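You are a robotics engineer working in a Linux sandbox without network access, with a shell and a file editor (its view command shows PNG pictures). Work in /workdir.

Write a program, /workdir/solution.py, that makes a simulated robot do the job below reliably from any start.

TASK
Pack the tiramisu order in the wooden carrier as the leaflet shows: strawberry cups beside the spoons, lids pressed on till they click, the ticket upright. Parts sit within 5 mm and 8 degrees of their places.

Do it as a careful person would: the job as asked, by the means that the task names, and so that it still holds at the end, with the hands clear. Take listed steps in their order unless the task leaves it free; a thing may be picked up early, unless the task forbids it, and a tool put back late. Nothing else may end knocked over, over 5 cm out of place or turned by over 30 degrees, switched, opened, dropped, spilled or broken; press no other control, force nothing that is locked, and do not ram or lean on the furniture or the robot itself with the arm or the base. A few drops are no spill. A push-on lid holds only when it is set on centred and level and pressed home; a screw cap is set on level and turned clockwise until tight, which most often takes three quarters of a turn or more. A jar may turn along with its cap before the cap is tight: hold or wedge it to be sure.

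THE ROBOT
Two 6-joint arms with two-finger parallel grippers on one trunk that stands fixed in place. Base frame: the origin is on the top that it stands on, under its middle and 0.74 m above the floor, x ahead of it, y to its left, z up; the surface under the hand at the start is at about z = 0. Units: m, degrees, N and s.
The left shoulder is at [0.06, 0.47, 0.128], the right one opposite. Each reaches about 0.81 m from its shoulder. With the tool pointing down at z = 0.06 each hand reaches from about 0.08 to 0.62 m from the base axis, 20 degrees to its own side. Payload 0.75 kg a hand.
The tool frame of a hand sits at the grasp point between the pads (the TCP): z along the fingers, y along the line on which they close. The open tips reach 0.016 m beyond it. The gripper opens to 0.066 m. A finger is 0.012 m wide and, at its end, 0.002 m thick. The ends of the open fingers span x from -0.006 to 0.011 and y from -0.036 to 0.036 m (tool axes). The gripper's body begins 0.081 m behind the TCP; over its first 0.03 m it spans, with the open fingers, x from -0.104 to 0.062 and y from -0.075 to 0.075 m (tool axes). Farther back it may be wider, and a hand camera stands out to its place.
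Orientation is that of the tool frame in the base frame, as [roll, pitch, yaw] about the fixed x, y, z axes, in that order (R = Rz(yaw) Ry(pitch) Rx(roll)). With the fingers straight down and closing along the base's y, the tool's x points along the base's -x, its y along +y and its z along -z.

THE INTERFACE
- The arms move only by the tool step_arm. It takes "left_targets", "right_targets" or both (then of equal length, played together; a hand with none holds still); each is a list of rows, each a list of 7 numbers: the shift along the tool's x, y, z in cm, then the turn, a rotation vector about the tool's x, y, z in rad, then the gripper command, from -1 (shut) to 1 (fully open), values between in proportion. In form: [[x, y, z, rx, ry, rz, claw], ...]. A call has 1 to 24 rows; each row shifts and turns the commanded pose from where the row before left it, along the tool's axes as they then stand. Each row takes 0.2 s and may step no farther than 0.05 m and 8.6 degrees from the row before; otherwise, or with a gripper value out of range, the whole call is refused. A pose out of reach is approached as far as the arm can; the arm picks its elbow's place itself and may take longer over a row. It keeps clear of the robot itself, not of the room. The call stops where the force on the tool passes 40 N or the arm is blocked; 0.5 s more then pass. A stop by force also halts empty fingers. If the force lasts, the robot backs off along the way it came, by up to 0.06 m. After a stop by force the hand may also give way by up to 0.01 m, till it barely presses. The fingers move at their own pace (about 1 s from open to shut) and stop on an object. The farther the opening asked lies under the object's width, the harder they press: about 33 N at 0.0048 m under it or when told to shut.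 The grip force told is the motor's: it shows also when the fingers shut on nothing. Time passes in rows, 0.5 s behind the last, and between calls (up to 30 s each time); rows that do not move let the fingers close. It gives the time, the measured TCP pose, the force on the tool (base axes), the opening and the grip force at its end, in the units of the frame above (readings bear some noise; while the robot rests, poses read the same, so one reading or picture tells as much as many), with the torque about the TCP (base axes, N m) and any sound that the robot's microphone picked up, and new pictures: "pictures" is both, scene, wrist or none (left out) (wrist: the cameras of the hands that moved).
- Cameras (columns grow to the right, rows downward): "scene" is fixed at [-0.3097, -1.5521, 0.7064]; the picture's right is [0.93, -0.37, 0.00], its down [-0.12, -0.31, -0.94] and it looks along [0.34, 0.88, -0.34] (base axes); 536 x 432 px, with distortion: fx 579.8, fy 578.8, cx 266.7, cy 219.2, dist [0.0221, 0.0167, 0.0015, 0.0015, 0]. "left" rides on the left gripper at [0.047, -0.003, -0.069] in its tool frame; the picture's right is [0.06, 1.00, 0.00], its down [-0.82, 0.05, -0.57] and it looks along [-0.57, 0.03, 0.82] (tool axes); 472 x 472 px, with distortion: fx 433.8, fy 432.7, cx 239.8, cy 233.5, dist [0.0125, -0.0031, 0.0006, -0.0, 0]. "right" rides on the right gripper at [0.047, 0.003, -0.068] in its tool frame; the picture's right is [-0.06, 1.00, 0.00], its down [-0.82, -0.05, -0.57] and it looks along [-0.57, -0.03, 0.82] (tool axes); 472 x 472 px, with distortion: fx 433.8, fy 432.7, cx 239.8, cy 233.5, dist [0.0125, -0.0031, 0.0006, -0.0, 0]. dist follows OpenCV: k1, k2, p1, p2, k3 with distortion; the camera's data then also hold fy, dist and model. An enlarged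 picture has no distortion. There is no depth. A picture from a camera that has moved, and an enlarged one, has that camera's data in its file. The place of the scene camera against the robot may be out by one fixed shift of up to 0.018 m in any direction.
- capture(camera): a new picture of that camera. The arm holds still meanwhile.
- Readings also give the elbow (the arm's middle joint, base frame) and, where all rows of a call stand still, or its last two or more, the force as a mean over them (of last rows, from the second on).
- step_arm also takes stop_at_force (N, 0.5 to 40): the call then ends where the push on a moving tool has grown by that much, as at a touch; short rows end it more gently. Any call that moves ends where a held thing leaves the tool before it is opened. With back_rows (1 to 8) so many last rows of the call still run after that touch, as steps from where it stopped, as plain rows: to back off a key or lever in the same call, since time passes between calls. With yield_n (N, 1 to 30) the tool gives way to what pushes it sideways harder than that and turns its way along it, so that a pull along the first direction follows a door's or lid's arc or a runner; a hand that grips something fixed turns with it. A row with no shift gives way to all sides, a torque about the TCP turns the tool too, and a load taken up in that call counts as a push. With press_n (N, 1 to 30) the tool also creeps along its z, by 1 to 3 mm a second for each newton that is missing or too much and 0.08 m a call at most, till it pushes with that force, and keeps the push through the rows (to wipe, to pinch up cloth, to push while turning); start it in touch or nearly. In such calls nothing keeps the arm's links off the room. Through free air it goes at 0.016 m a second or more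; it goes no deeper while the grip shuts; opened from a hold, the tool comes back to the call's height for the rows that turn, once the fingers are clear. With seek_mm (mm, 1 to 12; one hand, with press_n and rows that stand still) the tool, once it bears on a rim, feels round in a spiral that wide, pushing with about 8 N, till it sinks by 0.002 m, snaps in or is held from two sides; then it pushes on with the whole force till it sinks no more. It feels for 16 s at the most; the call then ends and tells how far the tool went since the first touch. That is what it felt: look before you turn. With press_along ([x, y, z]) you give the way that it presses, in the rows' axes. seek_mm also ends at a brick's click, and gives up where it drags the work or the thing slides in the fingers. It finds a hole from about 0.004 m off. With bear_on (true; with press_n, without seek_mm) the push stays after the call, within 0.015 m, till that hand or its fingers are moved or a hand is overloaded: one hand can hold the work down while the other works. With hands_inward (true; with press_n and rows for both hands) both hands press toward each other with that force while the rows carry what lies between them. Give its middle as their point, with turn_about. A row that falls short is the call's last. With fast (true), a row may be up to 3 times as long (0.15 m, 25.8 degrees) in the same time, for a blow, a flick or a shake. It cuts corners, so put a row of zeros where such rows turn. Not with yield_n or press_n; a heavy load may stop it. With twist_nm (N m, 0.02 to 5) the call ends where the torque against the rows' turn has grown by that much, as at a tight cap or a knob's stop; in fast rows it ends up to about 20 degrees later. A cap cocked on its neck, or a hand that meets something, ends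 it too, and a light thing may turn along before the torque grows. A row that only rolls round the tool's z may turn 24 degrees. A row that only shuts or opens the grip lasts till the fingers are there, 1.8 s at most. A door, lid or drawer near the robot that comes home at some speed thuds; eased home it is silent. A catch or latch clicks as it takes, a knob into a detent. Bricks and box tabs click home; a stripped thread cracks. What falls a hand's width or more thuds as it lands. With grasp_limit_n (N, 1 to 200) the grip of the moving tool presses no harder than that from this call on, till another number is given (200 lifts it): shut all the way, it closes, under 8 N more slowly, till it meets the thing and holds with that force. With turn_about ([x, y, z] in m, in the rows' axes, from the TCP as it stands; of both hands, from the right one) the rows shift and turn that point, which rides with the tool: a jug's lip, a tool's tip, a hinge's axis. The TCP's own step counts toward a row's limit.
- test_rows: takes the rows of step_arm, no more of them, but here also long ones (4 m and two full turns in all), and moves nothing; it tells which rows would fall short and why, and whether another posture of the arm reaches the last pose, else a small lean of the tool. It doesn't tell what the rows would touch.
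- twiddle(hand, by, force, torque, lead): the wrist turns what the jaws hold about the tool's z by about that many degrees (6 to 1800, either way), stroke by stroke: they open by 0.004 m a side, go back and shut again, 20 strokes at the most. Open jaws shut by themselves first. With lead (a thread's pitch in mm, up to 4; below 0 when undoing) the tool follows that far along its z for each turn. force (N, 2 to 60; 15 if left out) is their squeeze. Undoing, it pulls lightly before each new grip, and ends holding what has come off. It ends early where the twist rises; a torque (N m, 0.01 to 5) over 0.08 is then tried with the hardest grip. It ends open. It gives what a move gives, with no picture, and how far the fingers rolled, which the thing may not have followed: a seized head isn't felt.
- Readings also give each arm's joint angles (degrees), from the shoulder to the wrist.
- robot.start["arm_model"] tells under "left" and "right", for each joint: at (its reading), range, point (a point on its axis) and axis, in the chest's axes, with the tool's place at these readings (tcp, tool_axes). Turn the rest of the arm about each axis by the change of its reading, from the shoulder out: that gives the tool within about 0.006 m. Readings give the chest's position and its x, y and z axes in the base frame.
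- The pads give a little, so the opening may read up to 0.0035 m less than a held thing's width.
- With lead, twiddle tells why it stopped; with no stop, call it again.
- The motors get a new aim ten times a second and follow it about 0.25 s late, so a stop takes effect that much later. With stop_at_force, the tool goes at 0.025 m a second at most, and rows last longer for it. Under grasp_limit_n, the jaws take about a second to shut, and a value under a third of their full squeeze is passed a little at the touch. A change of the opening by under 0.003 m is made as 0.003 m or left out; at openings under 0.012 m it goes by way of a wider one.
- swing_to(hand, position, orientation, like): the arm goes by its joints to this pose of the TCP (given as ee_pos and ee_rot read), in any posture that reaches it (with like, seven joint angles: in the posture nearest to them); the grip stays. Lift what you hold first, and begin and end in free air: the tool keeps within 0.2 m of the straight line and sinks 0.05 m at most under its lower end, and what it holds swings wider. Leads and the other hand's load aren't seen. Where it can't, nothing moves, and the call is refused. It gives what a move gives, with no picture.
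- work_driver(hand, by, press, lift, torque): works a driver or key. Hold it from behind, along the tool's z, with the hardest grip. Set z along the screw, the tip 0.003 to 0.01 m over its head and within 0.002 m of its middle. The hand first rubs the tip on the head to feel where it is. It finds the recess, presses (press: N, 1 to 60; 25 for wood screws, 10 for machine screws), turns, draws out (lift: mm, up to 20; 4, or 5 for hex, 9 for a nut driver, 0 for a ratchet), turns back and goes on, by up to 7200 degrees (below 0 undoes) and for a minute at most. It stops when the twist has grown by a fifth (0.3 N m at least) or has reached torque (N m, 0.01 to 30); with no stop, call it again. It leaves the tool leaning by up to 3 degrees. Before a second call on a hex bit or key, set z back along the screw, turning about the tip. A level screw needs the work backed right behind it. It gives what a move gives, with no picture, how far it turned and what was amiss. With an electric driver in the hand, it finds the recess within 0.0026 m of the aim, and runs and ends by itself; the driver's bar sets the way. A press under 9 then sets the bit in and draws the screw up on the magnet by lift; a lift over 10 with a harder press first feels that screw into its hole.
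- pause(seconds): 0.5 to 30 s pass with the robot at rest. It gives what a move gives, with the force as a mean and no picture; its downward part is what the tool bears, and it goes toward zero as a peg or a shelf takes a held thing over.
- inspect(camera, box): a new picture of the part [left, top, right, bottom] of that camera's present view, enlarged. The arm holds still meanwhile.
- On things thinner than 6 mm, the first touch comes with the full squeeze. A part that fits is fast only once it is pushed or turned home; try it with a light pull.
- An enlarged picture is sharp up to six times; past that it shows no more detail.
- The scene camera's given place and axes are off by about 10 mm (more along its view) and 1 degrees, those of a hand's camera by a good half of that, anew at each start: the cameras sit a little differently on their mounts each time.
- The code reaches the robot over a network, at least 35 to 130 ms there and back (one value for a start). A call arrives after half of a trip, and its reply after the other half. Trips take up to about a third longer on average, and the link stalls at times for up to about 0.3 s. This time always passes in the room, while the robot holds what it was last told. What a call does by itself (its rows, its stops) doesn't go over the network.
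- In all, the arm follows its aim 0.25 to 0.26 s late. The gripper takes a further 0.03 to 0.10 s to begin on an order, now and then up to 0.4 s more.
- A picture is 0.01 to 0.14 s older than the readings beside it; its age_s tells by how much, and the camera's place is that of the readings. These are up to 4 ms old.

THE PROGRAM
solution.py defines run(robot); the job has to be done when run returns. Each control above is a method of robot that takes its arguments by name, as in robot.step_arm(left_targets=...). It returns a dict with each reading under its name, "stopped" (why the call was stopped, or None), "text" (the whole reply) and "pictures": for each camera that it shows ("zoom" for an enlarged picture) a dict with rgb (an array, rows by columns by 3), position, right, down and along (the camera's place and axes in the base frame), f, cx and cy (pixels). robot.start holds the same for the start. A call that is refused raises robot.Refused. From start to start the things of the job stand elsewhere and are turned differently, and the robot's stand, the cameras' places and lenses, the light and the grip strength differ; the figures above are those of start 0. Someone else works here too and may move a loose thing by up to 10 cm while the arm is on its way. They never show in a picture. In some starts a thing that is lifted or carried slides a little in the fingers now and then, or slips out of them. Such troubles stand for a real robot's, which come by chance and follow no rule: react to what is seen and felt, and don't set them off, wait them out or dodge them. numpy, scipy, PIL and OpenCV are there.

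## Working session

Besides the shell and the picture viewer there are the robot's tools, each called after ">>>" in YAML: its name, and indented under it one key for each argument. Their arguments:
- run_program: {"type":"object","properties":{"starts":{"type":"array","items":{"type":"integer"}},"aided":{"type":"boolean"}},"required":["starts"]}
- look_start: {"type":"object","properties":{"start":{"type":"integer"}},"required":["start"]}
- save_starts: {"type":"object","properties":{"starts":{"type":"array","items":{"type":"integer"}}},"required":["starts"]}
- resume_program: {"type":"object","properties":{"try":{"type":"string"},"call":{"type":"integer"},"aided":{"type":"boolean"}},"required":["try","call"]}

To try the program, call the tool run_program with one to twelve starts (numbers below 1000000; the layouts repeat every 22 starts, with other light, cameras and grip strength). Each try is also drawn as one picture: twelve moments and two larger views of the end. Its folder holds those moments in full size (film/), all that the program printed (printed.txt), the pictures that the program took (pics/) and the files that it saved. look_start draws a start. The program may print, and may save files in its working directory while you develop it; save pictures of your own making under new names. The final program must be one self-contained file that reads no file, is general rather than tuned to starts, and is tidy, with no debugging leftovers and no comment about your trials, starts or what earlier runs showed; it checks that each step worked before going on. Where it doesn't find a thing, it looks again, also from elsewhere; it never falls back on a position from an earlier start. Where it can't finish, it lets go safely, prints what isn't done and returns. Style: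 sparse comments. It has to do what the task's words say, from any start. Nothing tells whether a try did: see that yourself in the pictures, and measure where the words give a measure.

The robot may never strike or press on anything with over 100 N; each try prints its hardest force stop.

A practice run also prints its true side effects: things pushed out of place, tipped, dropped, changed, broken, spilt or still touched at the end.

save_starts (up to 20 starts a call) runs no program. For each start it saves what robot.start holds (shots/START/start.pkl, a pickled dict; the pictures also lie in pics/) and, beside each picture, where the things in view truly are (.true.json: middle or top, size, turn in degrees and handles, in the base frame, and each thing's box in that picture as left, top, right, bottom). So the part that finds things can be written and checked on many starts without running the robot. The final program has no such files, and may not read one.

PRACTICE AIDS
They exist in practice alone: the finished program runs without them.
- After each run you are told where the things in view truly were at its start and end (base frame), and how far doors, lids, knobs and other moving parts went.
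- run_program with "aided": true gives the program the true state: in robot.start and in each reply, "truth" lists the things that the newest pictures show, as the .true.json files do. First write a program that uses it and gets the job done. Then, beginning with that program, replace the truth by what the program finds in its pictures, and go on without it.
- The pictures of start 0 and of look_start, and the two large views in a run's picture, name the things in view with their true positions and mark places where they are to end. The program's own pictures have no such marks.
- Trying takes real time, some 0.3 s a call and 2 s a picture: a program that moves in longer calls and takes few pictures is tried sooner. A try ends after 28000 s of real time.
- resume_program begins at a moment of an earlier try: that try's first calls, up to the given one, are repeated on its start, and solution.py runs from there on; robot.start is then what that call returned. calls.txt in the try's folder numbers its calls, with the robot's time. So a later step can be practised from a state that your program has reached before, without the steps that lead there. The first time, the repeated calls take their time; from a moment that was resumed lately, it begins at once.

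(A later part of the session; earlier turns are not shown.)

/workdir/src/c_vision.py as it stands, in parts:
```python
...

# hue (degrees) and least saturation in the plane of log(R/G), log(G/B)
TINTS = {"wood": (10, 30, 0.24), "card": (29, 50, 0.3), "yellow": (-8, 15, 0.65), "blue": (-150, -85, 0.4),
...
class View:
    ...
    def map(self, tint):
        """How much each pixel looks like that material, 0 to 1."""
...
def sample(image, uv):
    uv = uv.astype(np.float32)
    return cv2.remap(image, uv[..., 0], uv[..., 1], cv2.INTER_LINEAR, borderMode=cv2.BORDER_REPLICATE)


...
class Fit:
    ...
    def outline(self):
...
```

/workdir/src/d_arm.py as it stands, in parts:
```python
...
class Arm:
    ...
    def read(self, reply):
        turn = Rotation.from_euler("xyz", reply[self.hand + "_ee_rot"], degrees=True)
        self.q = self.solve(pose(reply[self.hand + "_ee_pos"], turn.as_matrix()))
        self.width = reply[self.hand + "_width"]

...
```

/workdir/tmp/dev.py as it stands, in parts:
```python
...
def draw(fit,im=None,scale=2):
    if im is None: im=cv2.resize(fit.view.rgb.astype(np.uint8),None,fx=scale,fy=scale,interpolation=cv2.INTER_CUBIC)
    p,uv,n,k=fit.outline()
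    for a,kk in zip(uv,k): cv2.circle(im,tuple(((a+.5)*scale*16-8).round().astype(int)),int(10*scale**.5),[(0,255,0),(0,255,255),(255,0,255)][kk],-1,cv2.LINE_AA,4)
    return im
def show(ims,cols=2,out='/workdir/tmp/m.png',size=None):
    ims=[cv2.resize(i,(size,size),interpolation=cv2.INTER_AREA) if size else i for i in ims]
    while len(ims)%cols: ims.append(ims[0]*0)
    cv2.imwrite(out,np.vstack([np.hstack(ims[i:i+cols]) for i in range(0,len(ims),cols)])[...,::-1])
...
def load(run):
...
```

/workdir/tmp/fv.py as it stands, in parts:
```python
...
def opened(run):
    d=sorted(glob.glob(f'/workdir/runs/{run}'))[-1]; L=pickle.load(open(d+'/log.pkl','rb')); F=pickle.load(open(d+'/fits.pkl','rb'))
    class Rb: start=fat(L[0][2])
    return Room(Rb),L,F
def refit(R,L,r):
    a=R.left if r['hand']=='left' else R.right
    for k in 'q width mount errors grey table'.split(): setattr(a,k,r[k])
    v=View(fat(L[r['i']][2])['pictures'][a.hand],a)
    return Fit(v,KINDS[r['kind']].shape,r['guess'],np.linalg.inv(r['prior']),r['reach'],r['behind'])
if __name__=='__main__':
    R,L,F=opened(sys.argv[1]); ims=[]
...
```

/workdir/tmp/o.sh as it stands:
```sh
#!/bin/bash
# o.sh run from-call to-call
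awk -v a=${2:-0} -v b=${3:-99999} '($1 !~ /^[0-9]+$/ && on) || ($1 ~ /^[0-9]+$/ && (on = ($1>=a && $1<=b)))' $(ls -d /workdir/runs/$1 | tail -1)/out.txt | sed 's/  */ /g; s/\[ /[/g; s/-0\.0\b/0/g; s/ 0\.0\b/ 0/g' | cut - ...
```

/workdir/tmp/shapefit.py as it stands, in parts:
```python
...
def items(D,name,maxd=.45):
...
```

>>> run_program:
  starts: [0,3]
  aided: true

```text
start 0: the program ran to its end; ended at 607 s after 417 calls; force stops 0; side effects: dessert lid1 is still touched; picture: runs/018_start0/film.png
truly, at the start (base frame, m): wooden dessert carrier middle [0.331, 0.049, 0.02], turned -90.0 degrees; ice pack middle [0.249, 0.537, 0.012], turned -105.0 degrees; card pot holder middle [0.279, 0.31, 0.029], turned 170.0 degrees; coffee tiramisu cup middle [0.163, -0.015, 0.03], turned 14.0 degrees; strawberry tiramisu cup middle [0.238, -0.121, 0.03], turned 66.0 degrees; coffee tiramisu cup middle [0.345, -0.115, 0.03], turned -39.0 degrees; strawberry tiramisu cup middle [0.335, -0.212, 0.03], turned -148.0 degrees; wooden dessert spoon middle [0.502, 0.465, 0.053], turned -90.0 degrees; wooden dessert spoon middle [0.502, 0.425, 0.053], turned -90.0 degrees; wooden dessert spoon middle [0.497, 0.385, 0.053], turned -90.0 degrees; wooden dessert spoon middle [0.502, 0.345, 0.053], turned -90.0 degrees; order ticket middle [0.501, 0.265, 0.049], turned -90.0 degrees; domed lid middle [0.193, -0.303, 0.008], turned 133.0 degrees; domed lid middle [0.433, -0.426, 0.008], turned -30.0 degrees; domed lid middle [0.444, -0.147, 0.008], turned -82.0 degrees; domed lid middle [0.469, -0.259, 0.008], turned -108.0 degrees
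truly, at the end (base frame, m): wooden dessert carrier middle [0.331, 0.049, 0.02], turned -90.0 degrees; card pot holder middle [0.325, 0.061, 0.06], turned 91.0 degrees; coffee tiramisu cup middle [0.371, 0.102, 0.035], turned 73.0 degrees; strawberry tiramisu cup middle [0.278, 0.019, 0.035], turned 38.0 degrees; coffee tiramisu cup middle [0.276, 0.1, 0.035], turned -50.0 degrees; strawberry tiramisu cup middle [0.373, 0.02, 0.035], turned 169.0 degrees; order ticket middle [0.501, 0.265, 0.049], turned -90.0 degrees; domed lid middle [0.193, -0.303, 0.008], turned 133.0 degrees; domed lid middle [0.369, 0.099, 0.082], turned 30.0 degrees; domed lid middle [0.278, 0.019, 0.066], turned -81.0 degrees; domed lid middle [0.373, 0.02, 0.066], turned -121.0 degrees; leaflet middle [0.62, -0.022, 0.133], turned -90.0 degrees
solution.py", line 1383, in place
    W = align(room, arm)
  File "solution.py", line 1335, in align
    held = regard(room, arm, view)
  File "solution.py", line 1310, in regard
    raise Trouble(f"the {arm.load.kind.name} isn't seen in the hand")
<run_path>.Trouble: the lid isn't seen in the hand

start 3: the program ran to its end; ended at 997 s after 743 calls; force stops 0; side effects: order ticket is still touched; picture: runs/018_start3/film.png
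truly, at the start (base frame, m): wooden dessert carrier middle [0.297, -0.032, 0.02], turned -88.0 degrees; ice pack middle [0.266, 0.441, 0.012], turned 152.0 degrees; card pot holder middle [0.215, 0.226, 0.029], turned 64.0 degrees; coffee tiramisu cup middle [0.072, -0.297, 0.03], turned 131.0 degrees; strawberry tiramisu cup middle [0.204, -0.402, 0.03], turned 117.0 degrees; coffee tiramisu cup middle [0.122, -0.089, 0.03], turned -38.0 degrees; strawberry tiramisu cup middle [0.197, -0.259, 0.03], turned -157.0 degrees; wooden dessert spoon middle [0.403, 0.365, 0.053], turned -90.0 degrees; wooden dessert spoon middle [0.403, 0.325, 0.053], turned -90.0 degrees; wooden dessert spoon middle [0.397, 0.285, 0.053], turned -90.0 degrees; wooden dessert spoon middle [0.403, 0.245, 0.053], turned -90.0 degrees; order ticket middle [0.402, 0.165, 0.049], turned -90.0 degrees; domed lid middle [0.413, -0.431, 0.008], turned -118.0 degrees; domed lid middle [0.373, -0.224, 0.008], turned -60.0 degrees; domed lid middle [0.361, -0.344, 0.008], turned -78.0 degrees; leaflet middle [0.536, -0.1, 0.133], turned -90.0 degrees
truly, at the end (base frame, m): wooden dessert carrier middle [0.297, -0.031, 0.02], turned -88.0 degrees; ice pack middle [0.29, -0.023, 0.017], turned 92.0 degrees; card pot holder middle [0.289, -0.02, 0.06], turned 92.0 degrees; coffee tiramisu cup middle [0.336, 0.025, 0.035], turned 73.0 degrees; strawberry tiramisu cup middle [0.244, -0.065, 0.035], turned 115.0 degrees; coffee tiramisu cup middle [0.24, 0.022, 0.035], turned -96.0 degrees; strawberry tiramisu cup middle [0.339, -0.06, 0.035], turned 160.0 degrees; wooden dessert spoon middle [0.231, -0.133, 0.055], turned -88.0 degrees; wooden dessert spoon middle [0.352, -0.131, 0.055], turned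 -88.0 degrees; wooden dessert spoon middle [0.272, -0.132, 0.055], turned -87.0 degrees; wooden dessert spoon middle [0.316, -0.131, 0.055], turned -88.0 degrees; order ticket middle [0.391, -0.016, 0.086], turned -87.0 degrees; domed lid middle [0.339, -0.06, 0.066], turned 91.0 degrees; domed lid middle [0.24, 0.022, 0.066], turned -85.0 degrees; domed lid middle [0.336, 0.025, 0.066], turned -71.0 degrees; domed lid middle [0.244, -0.065, 0.066], turned -61.0 degrees
ution.py", line 1383, in place
    W = align(room, arm)
  File "solution.py", line 1335, in align
    held = regard(room, arm, view)
  File "solution.py", line 1310, in regard
    raise Trouble(f"the {arm.load.kind.name} isn't seen in the hand")
<run_path>.Trouble: the ticket isn't seen in the hand
```

```bash
cd /workdir && W=230 bash tmp/o.sh 018_start0 330 | grep -v "^ File\|^ *\^\|^ *~" | head -90
```

```text
 336 493 fit#198 r carrie OK 0.98 155 [0.2 0.2 0.3 0 0.1 0.1] tru [-0.9 1.2 0.3] y1 t0
 336 493 fit#199 r lid OK 0.79 57 [0.5 0.6 -0.1 0 0 0] tru [-2.9 -0.4 2.3] y107 t0
 336 493 pack lid 
 339 501 fit#200 r lid OK 0.98 94 [-0.6 0.2 -0.4 0 0.1 0] tru [0.3 0.9 -0.1] y82 t0
 339 501 pick right lid tilt 0 w56
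 341 504 fit#201 r lid OK 0.85 70 [-0.2 0.6 -0.1 0 0 -0.1] tru [0.1 1.5 0.2] y82 t0
 348 511 descend gate 16: 31.9/2.6 23.5/1.1 15.0/2.9 12.1/2.2 9.1/1.6 6.8/0.9 3.8/0.6 -1.2/0.8 [-0.3 0.1 0.2] [2.9 2.3 5.1]
 349 513 shut 55.5 F 8.2
 351 515 fit#202 r lid OK 0.85 66 [0.1 0.1 -1.3 0.5 -0.6 0] tru [0.1 1.5 -1.5] y82 t0
 356 524 fit#203 r lid OK 0.83 65 [0.1 0 -0.1 0.5 -0.5 0] tru [-0.6 1.4 -0.6] y82 t1
 356 524 fit#204 r carrie OK 1.00 63 [0.0 0.2 0.3 -0.1 0 0] tru [-1.0 1.4 0.3] y1 t0
 357 524 fit#205 l carrie OK 0.99 152 [-1.6 0.2 0.2 0.1 0.2 0] tru [-1.0 2.9 0.2] y1 t0
 357 524 fit#206 l lid OK 1.00 56 [-0.2 -0.2 0.5 0 0.2 0] tru [-1.0 2.5 -0.5] y82 t1
 364 531 descend gate 5: 19.3/2.3 14.1/2.4 9.0/2.5 8.5/0.6 5.7/1.1 3.6/1.0 1.0/0.5 -0.9/0.4 [0.2 0.1 -0.1] [3.7 7.8 4.3]
 364 531 lower -> True
 367 535 fit#207 l carrie OK 1.00 163 [-1.5 0.4 0.3 0.1 0.2 0] tru [-0.8 2.9 0.3] y1 t0
 367 535 fit#208 l lid OK 0.97 75 [0.5 0.9 -0.2 0.1 0 0] tru [-0.9 3.8 1.2] y83 t0
 367 535 press right lid
 368 540 shut 0 F 25.1
 384 556 descend gate 18: 40.2/0.8 31.1/2.6 28.0/1.8 21.7/1.3 21.3/1.4 21.4/1.2 21.9/2.0 22.1/2.9 21.0/1.4 20.4/1.7 20.7/0.3 17.8/0.9 14.4/1.2 10.7/1.1 10.6/0.5 10.5/1.3 10.4/1.3 [-0.4 -0.1 0] [5.7 11.0 18.4]
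press 8 [0.2 -1.0 -0.5 -6.2 -1.3 1.8] [-2.8, -4.8, 7.1] 
right_finger_force: 26.0
right_joint angles: [65.6, 40.8, 0, 53.6, 0.8, 86.8, 20.3]
right_elbow: [0.1592, -0.2501, 0.3161]
right joints allow a turn about the tool's z of: [150.0, -190.0]
chest position: [-0.0001, 0, 0.128]
chest axes: [[1.0, 0, 0.0001], [0.0, 1.0, 0], [-0.0001, 0, 1.0]]
press 12 [-0.1 -1.8 -0.4 -13.6 1.1 1.8] [3.8, 9.1, 20.7] 
right_finger_force: 25.9
right_joint angles: [65.6, 40.5, 0, 54.2, 0.9, 86.1, 20.3]
right_elbow: [0.1591, -0.2509, 0.3171]
right joints allow a turn about the tool's z of: [150.0, -190.0]
chest position: [-0.0001, 0, 0.128]
chest axes: [[1.0, 0, 0.0002], [0.0, 1.0, 0], [-0.0002, 0, 1.0]]
press 16 [-0.1 -2.0 -0.3 -14.8 2.3 1.8] [2.3, 6.2, 20.3] 
right_finger_force: 26.1
right_joint angles: [65.6, 40.5, 0, 54.2, 0.9, 86.0, 20.3]
right_elbow: [0.1591, -0.2509, 0.3171]
right joints allow a turn about the tool's z of: [150.0, -190.0]
chest position: [-0.0001, 0, 0.128]
chest axes: [[1.0, 0, 0.0002], [0.0, 1.0, 0], [-0.0002, 0, 1.0]]
 388 562 !! step_arm None {'heard': 'snap'}
press 20 [-0.2 -2.0 0.8 -21.0 3.5 1.9] [-0.6, -0.4, 20.7] er_force: 25.1
right_joint angles: [65.6, 40.2, 0, 55.0, 0.9, 85.1, 20.3]
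right_elbow: [0.159, -0.2518, 0.3189]
right joints allow a turn about the tool's z of: [150.0, -190.0]
chest position: [-0.0001, 0, 0.128]
chest axes: [[1.0, 0, 0.0002], [0.0, 1.0, 0], [-0.0002, 0, 1.0]]
heard: snap
press 25 [-0.7 -3.5 0.7 -34.6 9.6 1.8] [3.4, 7.2, 30.2] 
right_finger_force: 26.0
right_joint angles: [65.6, 39.7, 0, 55.8, 0.9, 83.9, 20.3]
right_elbow: [0.1579, -0.2539, 0.3212]
right joints allow a turn about the tool's z of: [150.0, -190.0]
chest position: [-0.0001, 0, 0.128]
chest axes: [[1.0, 0, 0.0002], [0.0, 1.0, 0], [-0.0002, 0, 1.0]]
press 30 [-0.8 -4.4 0.6 -44.6 14.4 1.7] [3.4, 7.4, 34.4] .0
right_finger_force: 25.7
right_joint angles: [65.6, 39.4, 0, 56.4, 1.0, 83.1, 20.3]
right_elbow: [0.158, -0.255, 0.3218]
right joints allow a turn about the tool's z of: [150.0, -190.0]
chest position: [-0.0001, 0, 0.128]
chest axes: [[1.0, 0, 0.0003], [0.0, 1.0, 0], [-0.0003, 0, 1.0]]
 394 570 fit#209 r carrie OK 0.91 259 [-0.4 0.4 0.2 0 0.1 0] tru [-0.7 1.8 0.2] y1 t0
 394 570 fit#210 r lid OK 0.97 60 [0.9 1.5 0 0 0 0] tru [-1.8 0.2 2.2] y82 t0
 394 570 pack lid 
 397 579 fit#211 r lid OK 1.00 96 [-0.2 -0.1 -0.6 0 0 0] tru [1.2 0.7 -0.3] y30 t0
 397 579 pick right lid tilt 32 w56
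 399 582 fit#212 r lid OK 0.76 32 [-0.6 0.6 -0.4 0 0 0.1] tru [0.7 1.3 -0.2] y30 t0
 409 593 descend gate 16: 33.7/11.5 25.2/4.1 22.4/0.8 19.8/1.6 18.7/0.6 15.9/0.7 13.0/1.1 9.5/1.5 7.7/0.9 3.9/1.0 -0.4/0.7 [0.1 -0.2 0.3] [1.4 0.1 5.5]
 410 595 shut 55.5 F 8.9
 412 597 fit#213 r lid OK 0.94 74 [0.3 -0.1 0.2 0.5 0.4 0] tru [0.0 0.5 -0.6] y30 t1
 417 607 fit#214 r lid BAD 0.39 31 [0.1 -0.1 -0.1 0 -0.2 0] tru [-1.3 1.3 0] y31 t1
 417 607 fit#215 r lid BAD 0.39 31 [0.1 -0.1 -0.1 0 -0.1 0] tru [-1.3 1.3 0] y31 t1
 417 607 place TROUBLE the lid isn't seen in the hand
 417 607 pack TROUBLE the lid isn't seen in the hand
Traceback (most recent call last):
<run_path>.Trouble: the lid isn't seen in the hand

 417 607 end, real 571 s
```

View /workdir/runs/018_start3/film.png

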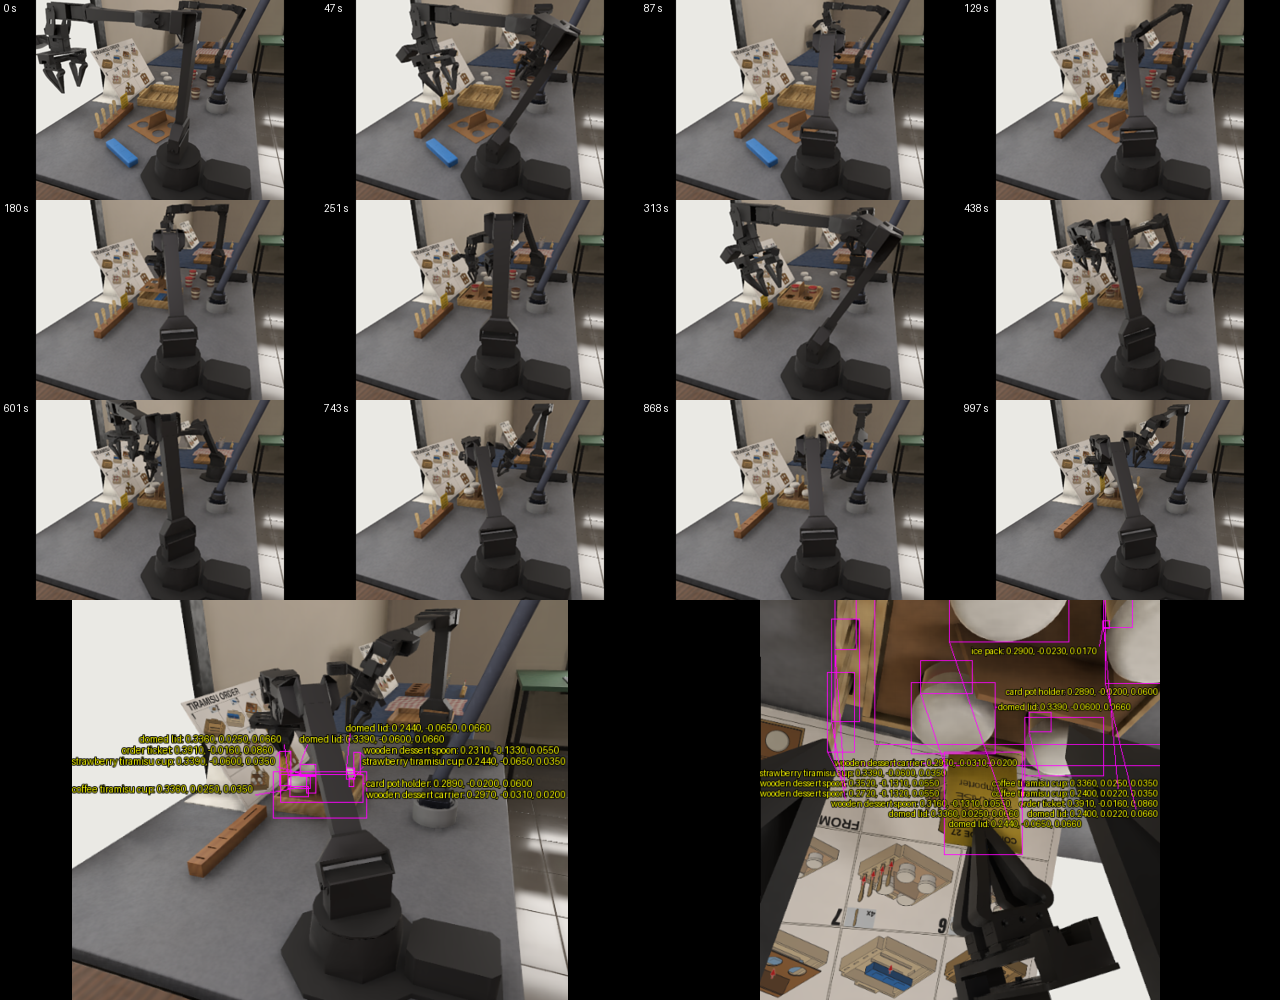

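```bash
cd /workdir && W=200 bash tmp/o.sh 018_start3 250 | grep -v "^ File\|^ *\^\|^ *~\|^right\|^left\|^chest\|^heard\|carrie OK" | sed 's/\] [a-z_]*: .*/]/' | awk '/pack lid/{l=1} l' | grep -v "fit#.*lid OK" | head -150
```

```text
 285 405 pack lid 
 288 414 pick right lid tilt 0 w56
 298 425 descend gate 16: 32.3/2.3 25.8/0.8 18.7/0.3 15.8/1.5 13.6/0.7 11.4/0.6 9.1/0.6 4.8/0.5 0.2/0.3 [0.2 -0.2 -0.2] [1.0 -2.2 8.8]
 299 427 shut 55.3 F 9.0
 316 448 descend gate 5: 18.7/1.1 13.3/0.3 7.6/0.9 6.7/0.8 7.0/0.6 7.2/0.9 7.5/0.6 5.2/1.4 3.5/1.5 0.2/0.4 [0.2 -0.1 0] [0.9 1.6 5.7]
 316 448 lower -> True
 319 451 press right lid
 320 456 shut 0 F 25.3
 331 467 !! step_arm None {'heard': 'snap'}
 332 468 descend gate 18: 40.7/2.7 33.5/0.6 24.2/1.9 23.3/0.1 21.5/0.9 18.3/0.6 15.7/0.9 14.2/1.1 11.4/0.8 10.2/1.0 9.8/1.4 9.1/0.9 9.0/1.2 [-0.8 0.6 0.1] [6.6 10.3 22.6]
press 8 [0.3 -0.8 0.8 -12.9 8.6 2.8] [-3.0, -4.7, 7.3]
press 12 [-0.1 -1.4 1.0 -16.2 10.7 4.5] [5.2, 8.5, 24.0]
press 16 [-0.1 -1.4 1.0 -16.2 10.7 4.5] [1.7, 4.3, 19.9]
press 20 [-0.7 -1.9 1.2 -18.0 13.7 4.6] [0.9, 0.4, 24.9]
press 25 [-1.2 -2.8 1.2 -24.6 17.9 4.5] [4.9, 8.2, 32.7]
press 30 [-1.8 -3.6 1.0 -31.3 22.0 2.7] [3.5, 6.3, 36.5]
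 342 482 pack lid 
 345 490 pick right lid tilt 0 w56
 355 501 descend gate 16: 32.3/2.8 25.1/1.1 18.8/0.8 15.7/0.9 12.5/0.6 10.7/0.6 8.0/0.6 5.3/0.5 0.6/0.5 [0.0 0.1 0.1] [3.5 1.2 5.8]
 356 503 shut 55.5 F 9.3
 370 521 descend gate 5: 19.5/0.5 11.8/0.2 7.6/0.6 6.0/0.4 4.0/0.8 3.8/0.6 -0.8/0.5 [0.3 0 -0.1] [1.9 2.5 5.1]
 370 521 lower -> True
 373 524 press right lid
 374 529 shut 0 F 17.1
 383 538 !! step_arm None {'heard': 'snap'}
 386 541 descend gate 18: 39.9/1.7 30.9/2.1 26.5/0.1 21.4/0.2 18.6/0.9 15.6/0.8 13.3/1.5 10.5/1.1 10.4/1.4 9.3/1.8 9.1/1.6 9.1/1.9 9.0/2.3 [-1.1 0.4 0.1] [-0.2 4.6 28.7]
press 8 [-0.4 -1.4 0.8 -12.4 4.9 1.0] [-4.8, -5.9, 11.8]
press 12 [-0.6 -1.8 0.9 -13.6 6.1 1.0] [-1.0, 0.5, 19.9]
press 16 [-0.7 -1.8 0.9 -13.6 6.1 1.0] [-0.4, 1.1, 22.3]
press 20 [-0.5 -2.0 1.0 -16.1 6.0 1.0] [-0.2, 3.0, 28.3]
press 25 [-1.0 -2.6 1.0 -21.1 8.4 1.0] [1.6, 7.3, 33.4]
press 30 [-1.3 -3.4 1.0 -26.1 10.7 1.0] [1.3, 5.8, 36.5]
 396 554 pack lid 
 399 562 pick right lid tilt 8 w56
 410 574 descend gate 16: 36.2/5.9 25.5/1.4 19.0/1.6 17.8/1.5 15.1/0.6 14.4/1.1 11.8/1.1 8.3/1.3 4.6/0.4 -0.2/0.5 [0.0 0.1 0.1] [3.0 1.6 5.6]
 411 576 shut 55.5 F 8.9
 418 587 fit#213 r carrie BAD 1.00 15 [0.3 0.5 0.2 0.1 0 0] tru [1.3 -0.9 0.2] y-0 t0
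 425 593 descend gate 5: 18.4/3.0 15.2/1.1 11.2/0.6 4.7/1.6 4.4/1.1 3.7/0.9 3.7/1.2 [-0.4 0.1 0.2] [5.2 12.4 14.1]
 425 593 lower -> True
 428 597 press right lid
 429 601 shut 0 F 25.2
 442 614 !! step_arm None {'heard': 'snap'}
 444 616 descend gate 18: 43.8/2.9 38.4/2.6 27.0/1.0 25.3/1.3 23.7/0.9 22.0/1.0 22.2/1.0 22.4/0.8 20.2/0.3 18.6/0.4 15.5/1.1 13.5/0.3 10.9/0.3 9.9/0.7 9.8/1.0 10.2/2.1 [-0.8 0.5 -0.1] [6.9 14.1 20.6]
press 8 [0.2 -1.3 0.1 -12.0 7.3 -1.7] [0.3, -1.4, 11.2]
press 12 [-0.2 -2.0 0.1 -14.4 7.9 -2.0] [2.9, 6.5, 18.8]
press 16 [-0.4 -2.6 0.1 -19.1 9.1 -2.5] [6.1, 12.2, 21.1]
press 20 [-0.8 -3.4 -0.1 -28.9 15.6 -3.3] [6.2, 11.8, 25.9]
press 25 [-1.5 -5.0 -0.1 -41.0 22.6 -4.4] [4.8, 11.0, 29.9]
press 30 [-1.9 -5.6 -0.1 -51.3 26.6 -5.5] [5.9, 11.4, 36.3]
 454 631 pack lid 
 457 640 pick right lid tilt 0 w56
 468 651 descend gate 16: 34.5/10.7 25.0/2.5 21.4/0.8 18.9/0.8 16.7/0.4 13.9/0.6 11.0/1.9 8.9/0.8 5.6/1.0 -0.3/0.7 [0.1 0 -0.1] [3.2 0.4 6.9]
 469 653 shut 54.9 F 9.4
 486 675 descend gate 5: 18.8/1.3 12.9/1.2 9.5/1.2 9.4/1.7 9.2/2.1 6.3/0.5 2.5/0.7 2.5/0.7 2.4/0.4 2.2/0.5 [-0.2 0.2 0] [-0.9 0.2 8.4]
 486 675 lower -> True
 489 678 press right lid
 490 683 shut 0 F 24.5
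 503 696 !! step_arm None {'heard': 'snap'}
 505 698 descend gate 18: 43.9/0.6 36.0/1.1 26.6/1.2 24.5/0.7 20.1/1.3 20.3/1.0 20.1/1.8 21.2/1.1 21.2/0.5 18.2/1.0 14.6/0.1 12.8/0.4 10.0/0.4 9.3/0.1 9.3/0.7 9.5/1.6 [-0.7 0.3 0.1] [5.8 13.0 20.3]
press 8 [-0.2 -1.0 0.7 -10.4 4.1 1.2] [0.0, 1.2, 9.6]
press 12 [-0.4 -1.8 0.7 -16.0 6.8 1.2] [4.1, 13.1, 22.0]
press 16 [-0.4 -1.8 0.9 -18.4 7.5 1.2] [3.7, 12.4, 22.4]
press 20 [-0.5 -3.1 0.7 -24.1 10.2 1.2] [4.3, 9.3, 25.6] 
press 25 [-0.7 -3.6 0.9 -33.6 12.7 1.1] [3.6, 10.0, 31.3] 
press 30 [-1.0 -3.7 1.1 -42.6 17.5 1.0] [2.8, 9.9, 37.1] 
 515 712 pack spoon 
 516 716 pick left spoon tilt 40 w17
 518 719 fit#231 l spoon OK 0.89 25 [0.2 1.1 -0.5 -2.1 -0.3 0.2] tru [5.0 -0.6 -0.5] y-0 t3
 528 729 descend gate 21: 33.3/2.1 29.7/1.0 23.4/1.4 21.0/0.9 18.3/1.9 15.8/1.0 13.3/1.3 9.6/0.4 4.2/0.7 0.3/0.3 [0.1 -0.4 0.1] [1.2 -0.2 4.7]
 529 731 shut 16.3 F 12.1
 531 733 fit#232 l spoon OK 0.84 46 [4.6 0 0.2 -0.1 -3.1 0.8] tru [5.2 -2.9 -0.6] y-0 t3
 536 743 fit#233 l spoon OK 0.91 49 [-0.5 -0.6 0.3 -0.4 -0.5 0.1] tru [0.6 -2.2 0.9] y-0 t4
 536 743 fit#234 l carrie BAD 0.00 0 [0.0 0 0 0 0 0] tru [0.8 -1.6 0] y-0 t0
 537 743 fit#236 r spoon OK 0.93 86 [-2.8 -0.1 -0.6 -0.4 3.9 0.2] tru [0.8 -1.6 0.6] y-0 t4
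 559 766 descend gate 34: 46.3/1.7 41.9/1.5 39.1/0.8 39.1/0.9 38.0/1.1 37.3/0.5 37.6/0.9 36.6/1.4 42.4/1.9 36.8/2.0 37.6/0.9 37.6/1.4 35.4/0.6 33.1/0.4 26.8/1.1 26.8/0.4 24.0/1.2 17.6/0.5 12.3/1.5 4.1
 559 766 lower -> True
 564 773 fit#238 l spoon BAD 0.48 30 [1.1 -3.2 0 0.1 0 0] tru [-0.9 -1.3 -2.8] y-0 t3
 564 773 pack spoon 
 565 777 pick left spoon tilt 32 w17
 567 779 fit#239 l spoon OK 0.92 36 [-0.2 -0.2 0.4 -2.8 -0.3 0] tru [3.5 -0.2 0.3] y-1 t3
 578 792 descend gate 21: 36.5/3.8 30.6/0.9 27.9/0.6 23.0/0.9 21.1/1.2 18.2/1.5 14.7/0.8 12.4/0.0 7.9/0.8 2.2/0.7 -1.4/1.4 [-0.2 -0.2 0.4] [0.0 -0.2 3.7]
 579 793 shut 16.3 F 13.0
 581 795 fit#240 l spoon OK 0.85 51 [1.5 0.2 -0.2 0.1 -0.3 0.3] tru [3.8 -0.7 -0.2] y-0 t3
 586 805 fit#241 l spoon OK 0.82 49 [-0.1 0 -0.4 0 0.5 1.0] tru [0.5 -1.2 1.1] y1 t1
 586 805 fit#242 l carrie BAD 0.00 0 [0.0 0 0 0 0 0] tru [0.8 -1.6 0] y-0 t0
 587 805 fit#244 r spoon OK 0.90 81 [1.0 0.2 0 0 0.3 -1.1] tru [0.8 -1.4 1.1] y-1 t1
 602 821 descend gate 34: 49.1/0.8 41.5/1.3 38.3/0.4 38.4/0.3 35.9/1.9 34.8/0.5 34.4/2.4 33.7/0.6 25.7/0.3 20.6/0.2 14.5/0.8 8.7/0.4 3.8/0.8 3.9/2.4 3.7/1.0 3.4/2.0 [0.7 0.3 -0.1] [6.2 -9.4 12.3]
 602 821 lower -> True
 607 828 fit#246 l spoon BAD 0.40 30 [0.9 3.3 0 -0.1 0 0] tru [1.0 -0.7 -2.4] y-1 t4
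 607 828 pack spoon 
 608 832 pick left spoon tilt 32 w17
 610 834 fit#247 l spoon OK 1.00 26 [-0.4 -1.1 0.2 3.1 -0.2 0.3] tru [4.2 -0.1 0.2] y-0 t3
 621 847 descend gate 21: 41.2/9.9 34.6/1.4 29.9/0.7 23.9/0.5 22.4/0.6 19.5/0.4 16.7/1.0 14.0/1.0 11.2/1.5 5.9/1.8 -1.9/1.1 [-0.2 0 0.3] [2.7 -1.3 4.7]
 622 849 shut 16.1 F 15.7
 624 851 fit#248 l spoon OK 0.72 44 [1.3 0.2 -0.2 0.1 -0.9 0.7] tru [4.4 -0.2 -0.1] y-0 t3
 629 861 fit#249 l spoon OK 0.94 58 [-0.1 0 -0.3 0 0.4 0.8] tru [0.3 -0.4 1.4] y0 t0
 629 861 fit#250 l carrie BAD 0.00 0 [0.0 0 0 0 0 0] tru [0.8 -1.6 0] y-0 t0
 630 861 fit#252 r spoon OK 0.81 74 [1.5 0 -0.5 0 -0.2 -0.4] tru [1.0 -0.8 0.9] y-0 t0
 650 881 descend gate 34: 52.9/3.9 41.1/0.7 39.8/0.6 39.3/0.6 38.2/0.7 40.0/1.0 39.8/1.6 35.3/0.1 35.4/0.5 35.7/0.4 32.6/0.7 31.1/1.2 28.3/1.4 25.8/1.2 20.3/1.2 14.5/1.1 5.7/0.8 3.4/1.3 3.1/3.9 3.0/1.
 650 881 lower -> True
 655 888 fit#254 l spoon OK 0.95 70 [2.6 -0.3 0.1 0.2 0.1 0.1] tru [1.7 -2.6 -2.4] y-1 t1
 655 888 pack spoon 
 656 892 pick left spoon tilt 32 w17
 658 895 fit#255 l spoon OK 0.92 33 [0.4 0.7 -0.5 -2.3 -0.3 -0.2] tru [5.2 -0.8 -0.5] y-1 t3
 668 907 descend gate 21: 39.7/5.2 31.7/0.2 23.5/0.7 20.6/0.5 18.7/0.8 16.2/0.3 13.6/1.0 8.3/1.0 3.5/1.5 0.2/0.8 [0.0 -0.1 0.2] [2.4 -0.8 5.1]
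 669 909 shut 16.3 F 12.9
 671 911 fit#256 l spoon OK 0.74 46 [2.9 -0.9 0.5 -0.6 -2.1 1.3] tru [5.5 -1.4 0.3] y1 t3
 676 922 fit#257 l spoon OK 0.90 56 [-0.7 -0.1 -0.1 -0.1 0.4 0.5] tru [0.4 0.1 1.1] y1 t3
 676 922 fit#258 l carrie BAD 0.00 0 [0.0 0 0 0 0 0] tru [0.8 -1.6 0] y-0 t0
 677 922 fit#260 r spoon OK 0.91 84 [-0.7 -0.1 -0.9 -0.2 2.0 -0.8] tru [1.1 0.4 0.3] y0 t3
 702 947 descend gate 34: 45.3/7.1 42.8/1.4 40.1/2.1 38.3/1.0 37.0/0.6 37.1/0.8 41.3/2.7 42.2/1.7 37.2/0.8 36.5/1.5 37.7/1.0 37.7/1.0 37.6/0.9 37.6/1.1 32.1/1.6 30.8/2.1 27.8/1.2 24.4/0.2 21.3/0.6 13.
 702 947 lower -> True
 707 953 fit#262 l spoon BAD 0.34 25 [-0.3 -2.6 0 0 0 0] tru [0 -0.5 -3.0] y-0 t6
 707 953 pack ticket 
 708 957 pick left ticket tilt 16 w2
 710 960 fit#263 l ticket OK 0.98 48 [1.2 -0.6 0.3 -2.2 0.5 0.2] tru [2.7 -2.2 -0.2] y-0 t2
 720 972 descend gate 22: 35.0/4.6 30.7/0.7 24.7/0.6 22.4/0.6 19.0/1.0 16.1/0.7 12.8/0.7 7.8/0.7 1.4/1.0 -1.5/0.5 [-0.1 -0.3 -0.2] [3.9 -1.5 3.9]
 721 973 shut 0.8 F 20.0
 723 975 fit#264 l ticket OK 0.86 25 [-1.3 -0.4 -0.3 -0.3 -0.1 0.3] tru [3.3 -0.2 0] y-1 t2
 728 983 fit#265 l ticket OK 0.83 24 [0.1 0 0.2 0 -0.2 0.1] tru [0.7 -0.9 0.8] y-0 t0
 729 983 fit#268 r ticket OK 0.97 72 [0.7 0.1 0.1 0 -0.4 -0.1] tru [1.3 -1.9 0.8] y-0 t0
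 741 995 descend gate 34: 48.0/1.0 42.1/1.0 38.8/0.3 37.6/0.5 35.4/0.2 32.9/1.0 29.4/0.9 26.3/0.3 22.4/1.4 15.6/1.3 15.3/2.4 15.5/2.5 15.1/3.8 [1.1 0.5 -0.1] [6.8 -7.2 25.5]
 742 997 lower -> False
 743 997 fit#269 l ticket BAD 0.59 17 [0.0 0.1 0 0.1 0 0] tru [1.4 -1.5 0.6] y-1 t1
 743 997 fit#270 l ticket BAD 0.59 17 [0.0 0.1 0 0.1 0 0] tru [1.4 -1.5 0.6] y-1 t1
 743 997 place TROUBLE the ticket isn't seen in the hand
 743 997 pack TROUBLE the ticket isn't seen in the hand
Traceback (most recent call last):
<run_path>.Trouble: the ticket isn't seen in the hand

 743 997 end, real 1035 s
```

```bash
cd /workdir && python3 -c "
import json
j=json.load(open('shots/0/pics/000_left.true.json')); print({k:(v if k!='things' else v[:1]) for k,v in j.items()})
" | cut -c1-900; python3 tmp/fv.py 018_start3 267+268 265 269 c730 2>&1 | tail -5; python3 tmp/fv.py 018_start3 267+268z 265 269 232 238 246 2>&1 | tail -7
```

```text
{'time_s': 0.0, 'things': [{'name': 'wooden dessert carrier', 'centre': [0.331, 0.049, 0.02], 'size': [0.22, 0.204, 0.04], 'yaw': -90.0, 'tilt': 0, 'foot_top_z': [0.0, 0.04], 'box': [0, -6, 353, 176]}]}
Traceback (most recent call last):
  File "/workdir/tmp/fv.py", line 16, in <module>
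    if n[0]=='c': ims.append(cv2.resize(list(fat(L[int(n[1:])][2])['pictures'].values())[0]['rgb'],(944,944),interpolation=cv2.INTER_CUBIC)); continue
                                        ~~~~~~~~~~~~~~~~~~~~~~~~~~~~~~~~~~~~~~~~~~~~~~~~^^^
IndexError: list index out of range
267 carrier 0.96 91 [-0.72  0.72  0.24  0.07  0.12 -0.15] [0.18 0.54 0.44 0.2  0.17 0.17]
268 ticket 0.97 72 [ 0.72  0.1   0.13  0.01 -0.36 -0.06] [0.32 0.28 0.31 0.26 0.32 0.3 ]
265 ticket 0.83 24 [ 0.07 -0.05  0.25 -0.04 -0.21  0.12] [1.91 0.24 1.8  0.24 1.28 0.4 ]
269 ticket 0.59 17 [ 0.02  0.06  0.    0.06 -0.01  0.01] [1.87 0.24 1.78 0.23 1.23 0.39]
232 spoon 0.84 46 [ 4.59 -0.02  0.16 -0.14 -3.09  0.77] [2.37 0.39 0.49 0.37 2.32 3.63]
238 spoon 0.48 30 [ 1.14 -3.16  0.    0.09  0.03 -0.01] [1.57 0.56 0.37 0.29 0.3  1.  ]
246 spoon 0.40 30 [ 0.87  3.35  0.02 -0.11  0.01  0.01] [1.2  0.42 0.37 0.3  0.3  1.  ]
```

View /workdir/start0/pics/000_left.png

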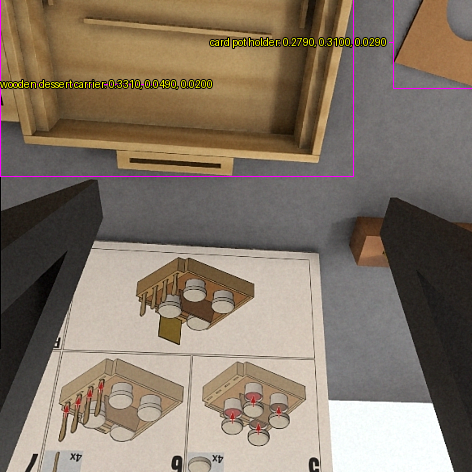

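View /workdir/tmp/m.png

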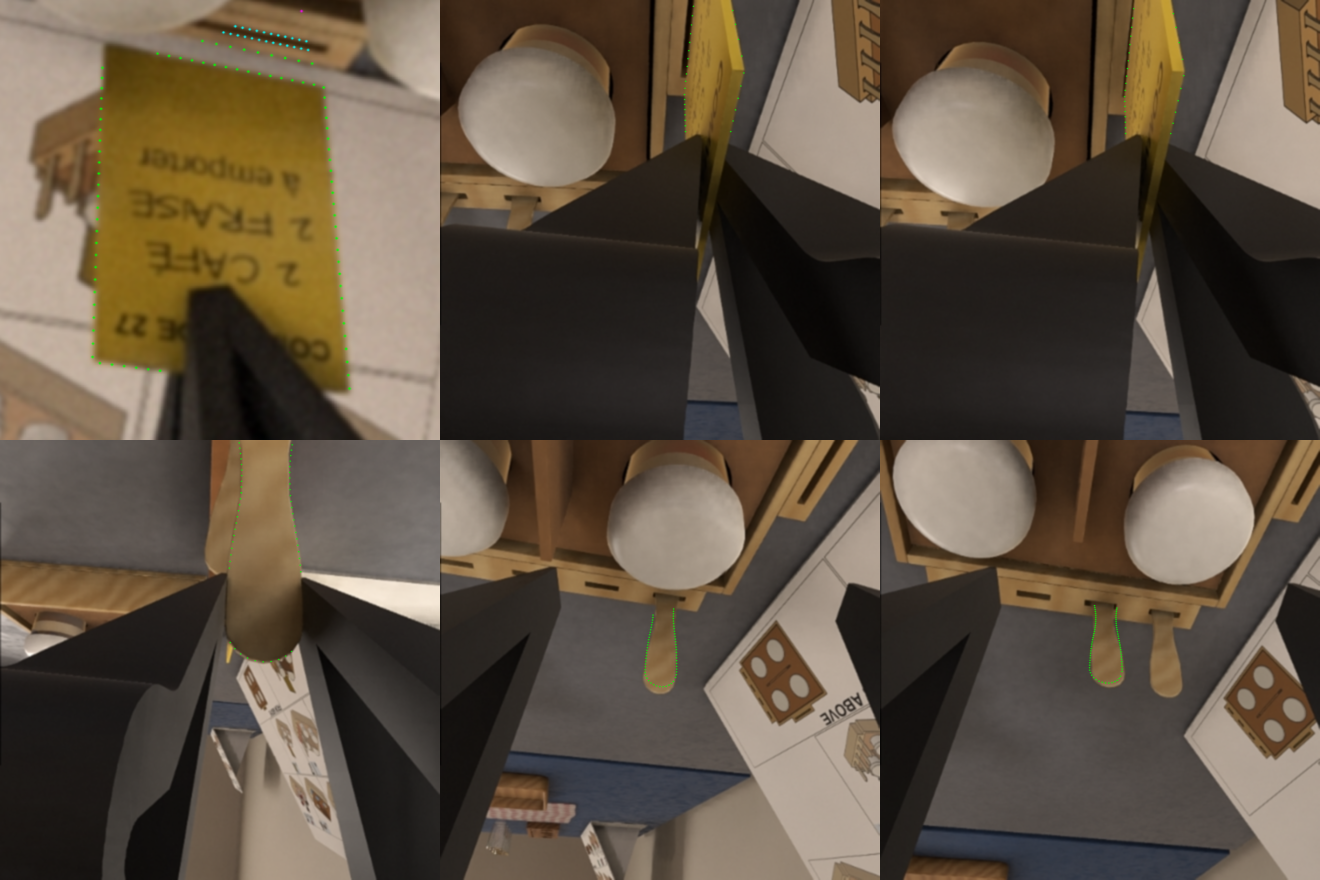

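```bash
cd /workdir && cat > tmp/t17.py <<'EOF'
exec(open('/workdir/tmp/fv.py').read().split("if __name__")[0])
R,L,F=opened(sys.argv[1]); ims=[]; ims2=[]
for n in map(int,sys.argv[2:]):
    f=refit(R,L,F[n]); v=f.view; p,uv,nn,k=f.outline()
    print(n,f.support,f.count,'table',v.table,v.arm.table)
    for d in (-4,4):
        for nm in ('level','saturation','hue'): print('  ',d,nm[:3],sample(getattr(v,nm),(uv+d*nn)[None])[0][::max(1,len(uv)//10)])
    ims.append(draw(f)); ims2.append(cv2.resize((v.map(f.shape.tint)*255).astype(np.uint8)[...,None].repeat(3,2),None,fx=2,fy=2))
show(ims+ims2,max(len(ims),2),size=400)
EOF
python3 tmp/t17.py 018_start0 214 212 199
```

```text
214 0.3875 31 table 4.4021235 4.5167055
   -4 lev [5.13 4.96 4.35 3.88 3.33 3.26 3.78 4.2  5.25 5.28]
   -4 sat [0.05 0.06 0.2  0.22 0.39 0.38 0.35 0.23 0.04 0.04]
   -4 hue [  4.09   7.18  29.94  33.86  34.28  33.52  33.88  35.83 -13.59 -18.3 ]
   4 lev [5.03 5.   4.58 3.68 3.31 2.13 3.66 3.21 3.69 4.68]
   4 sat [0.06 0.06 0.4  0.55 0.09 0.76 0.32 0.91 0.55 0.03]
   4 hue [  21.82   20.95   23.84   35.54   36.46   61.59   57.95   29.28   41.48 -112.97]
212 0.7619047619047619 32 table 4.5487227 4.5167055
   -4 lev [4.78 4.88 4.96 5.01 5.06 5.22 5.22 5.08 4.88 4.82 4.79]
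   -4 sat [0.13 0.12 0.11 0.09 0.09 0.06 0.06 0.06 0.13 0.13 0.13]
   -4 hue [28.83 28.01 20.06 19.98 20.59  7.08  7.46 19.97 24.9  25.64 26.09]
   4 lev [4.16 4.09 4.15 4.13 4.07 4.49 4.51 4.56 4.53 4.45 4.14]
   4 sat [0.05 0.06 0.06 0.05 0.08 0.01 0.   0.   0.01 0.01 0.07]
   4 hue [ 32.83  28.95  42.83  36.97  30.44  56.98 -38.22  44.49 117.54  48.69  39.39]
199 0.7916666666666666 57 table 4.416989 4.5167055
   -4 lev [4.89 4.77 4.68 4.69 5.14 5.34 5.31 5.28 5.27 5.17 4.94]
   -4 sat [0.11 0.2  0.19 0.12 0.07 0.05 0.05 0.05 0.06 0.06 0.1 ]
   -4 hue [22.14 29.23 31.83 32.41 15.62 -4.52 -3.07  3.3   3.73 10.75 16.69]
   4 lev [3.7  4.45 4.4  4.09 3.98 4.24 4.77 4.2  4.61 4.46 4.69]
   4 sat [0.54 0.47 0.35 0.5  0.54 0.48 0.39 0.52 0.26 0.02 0.42]
   4 hue [26.09 29.41 31.32 37.54 35.61 36.21 22.86 27.02 30.63 23.61 23.84]
```

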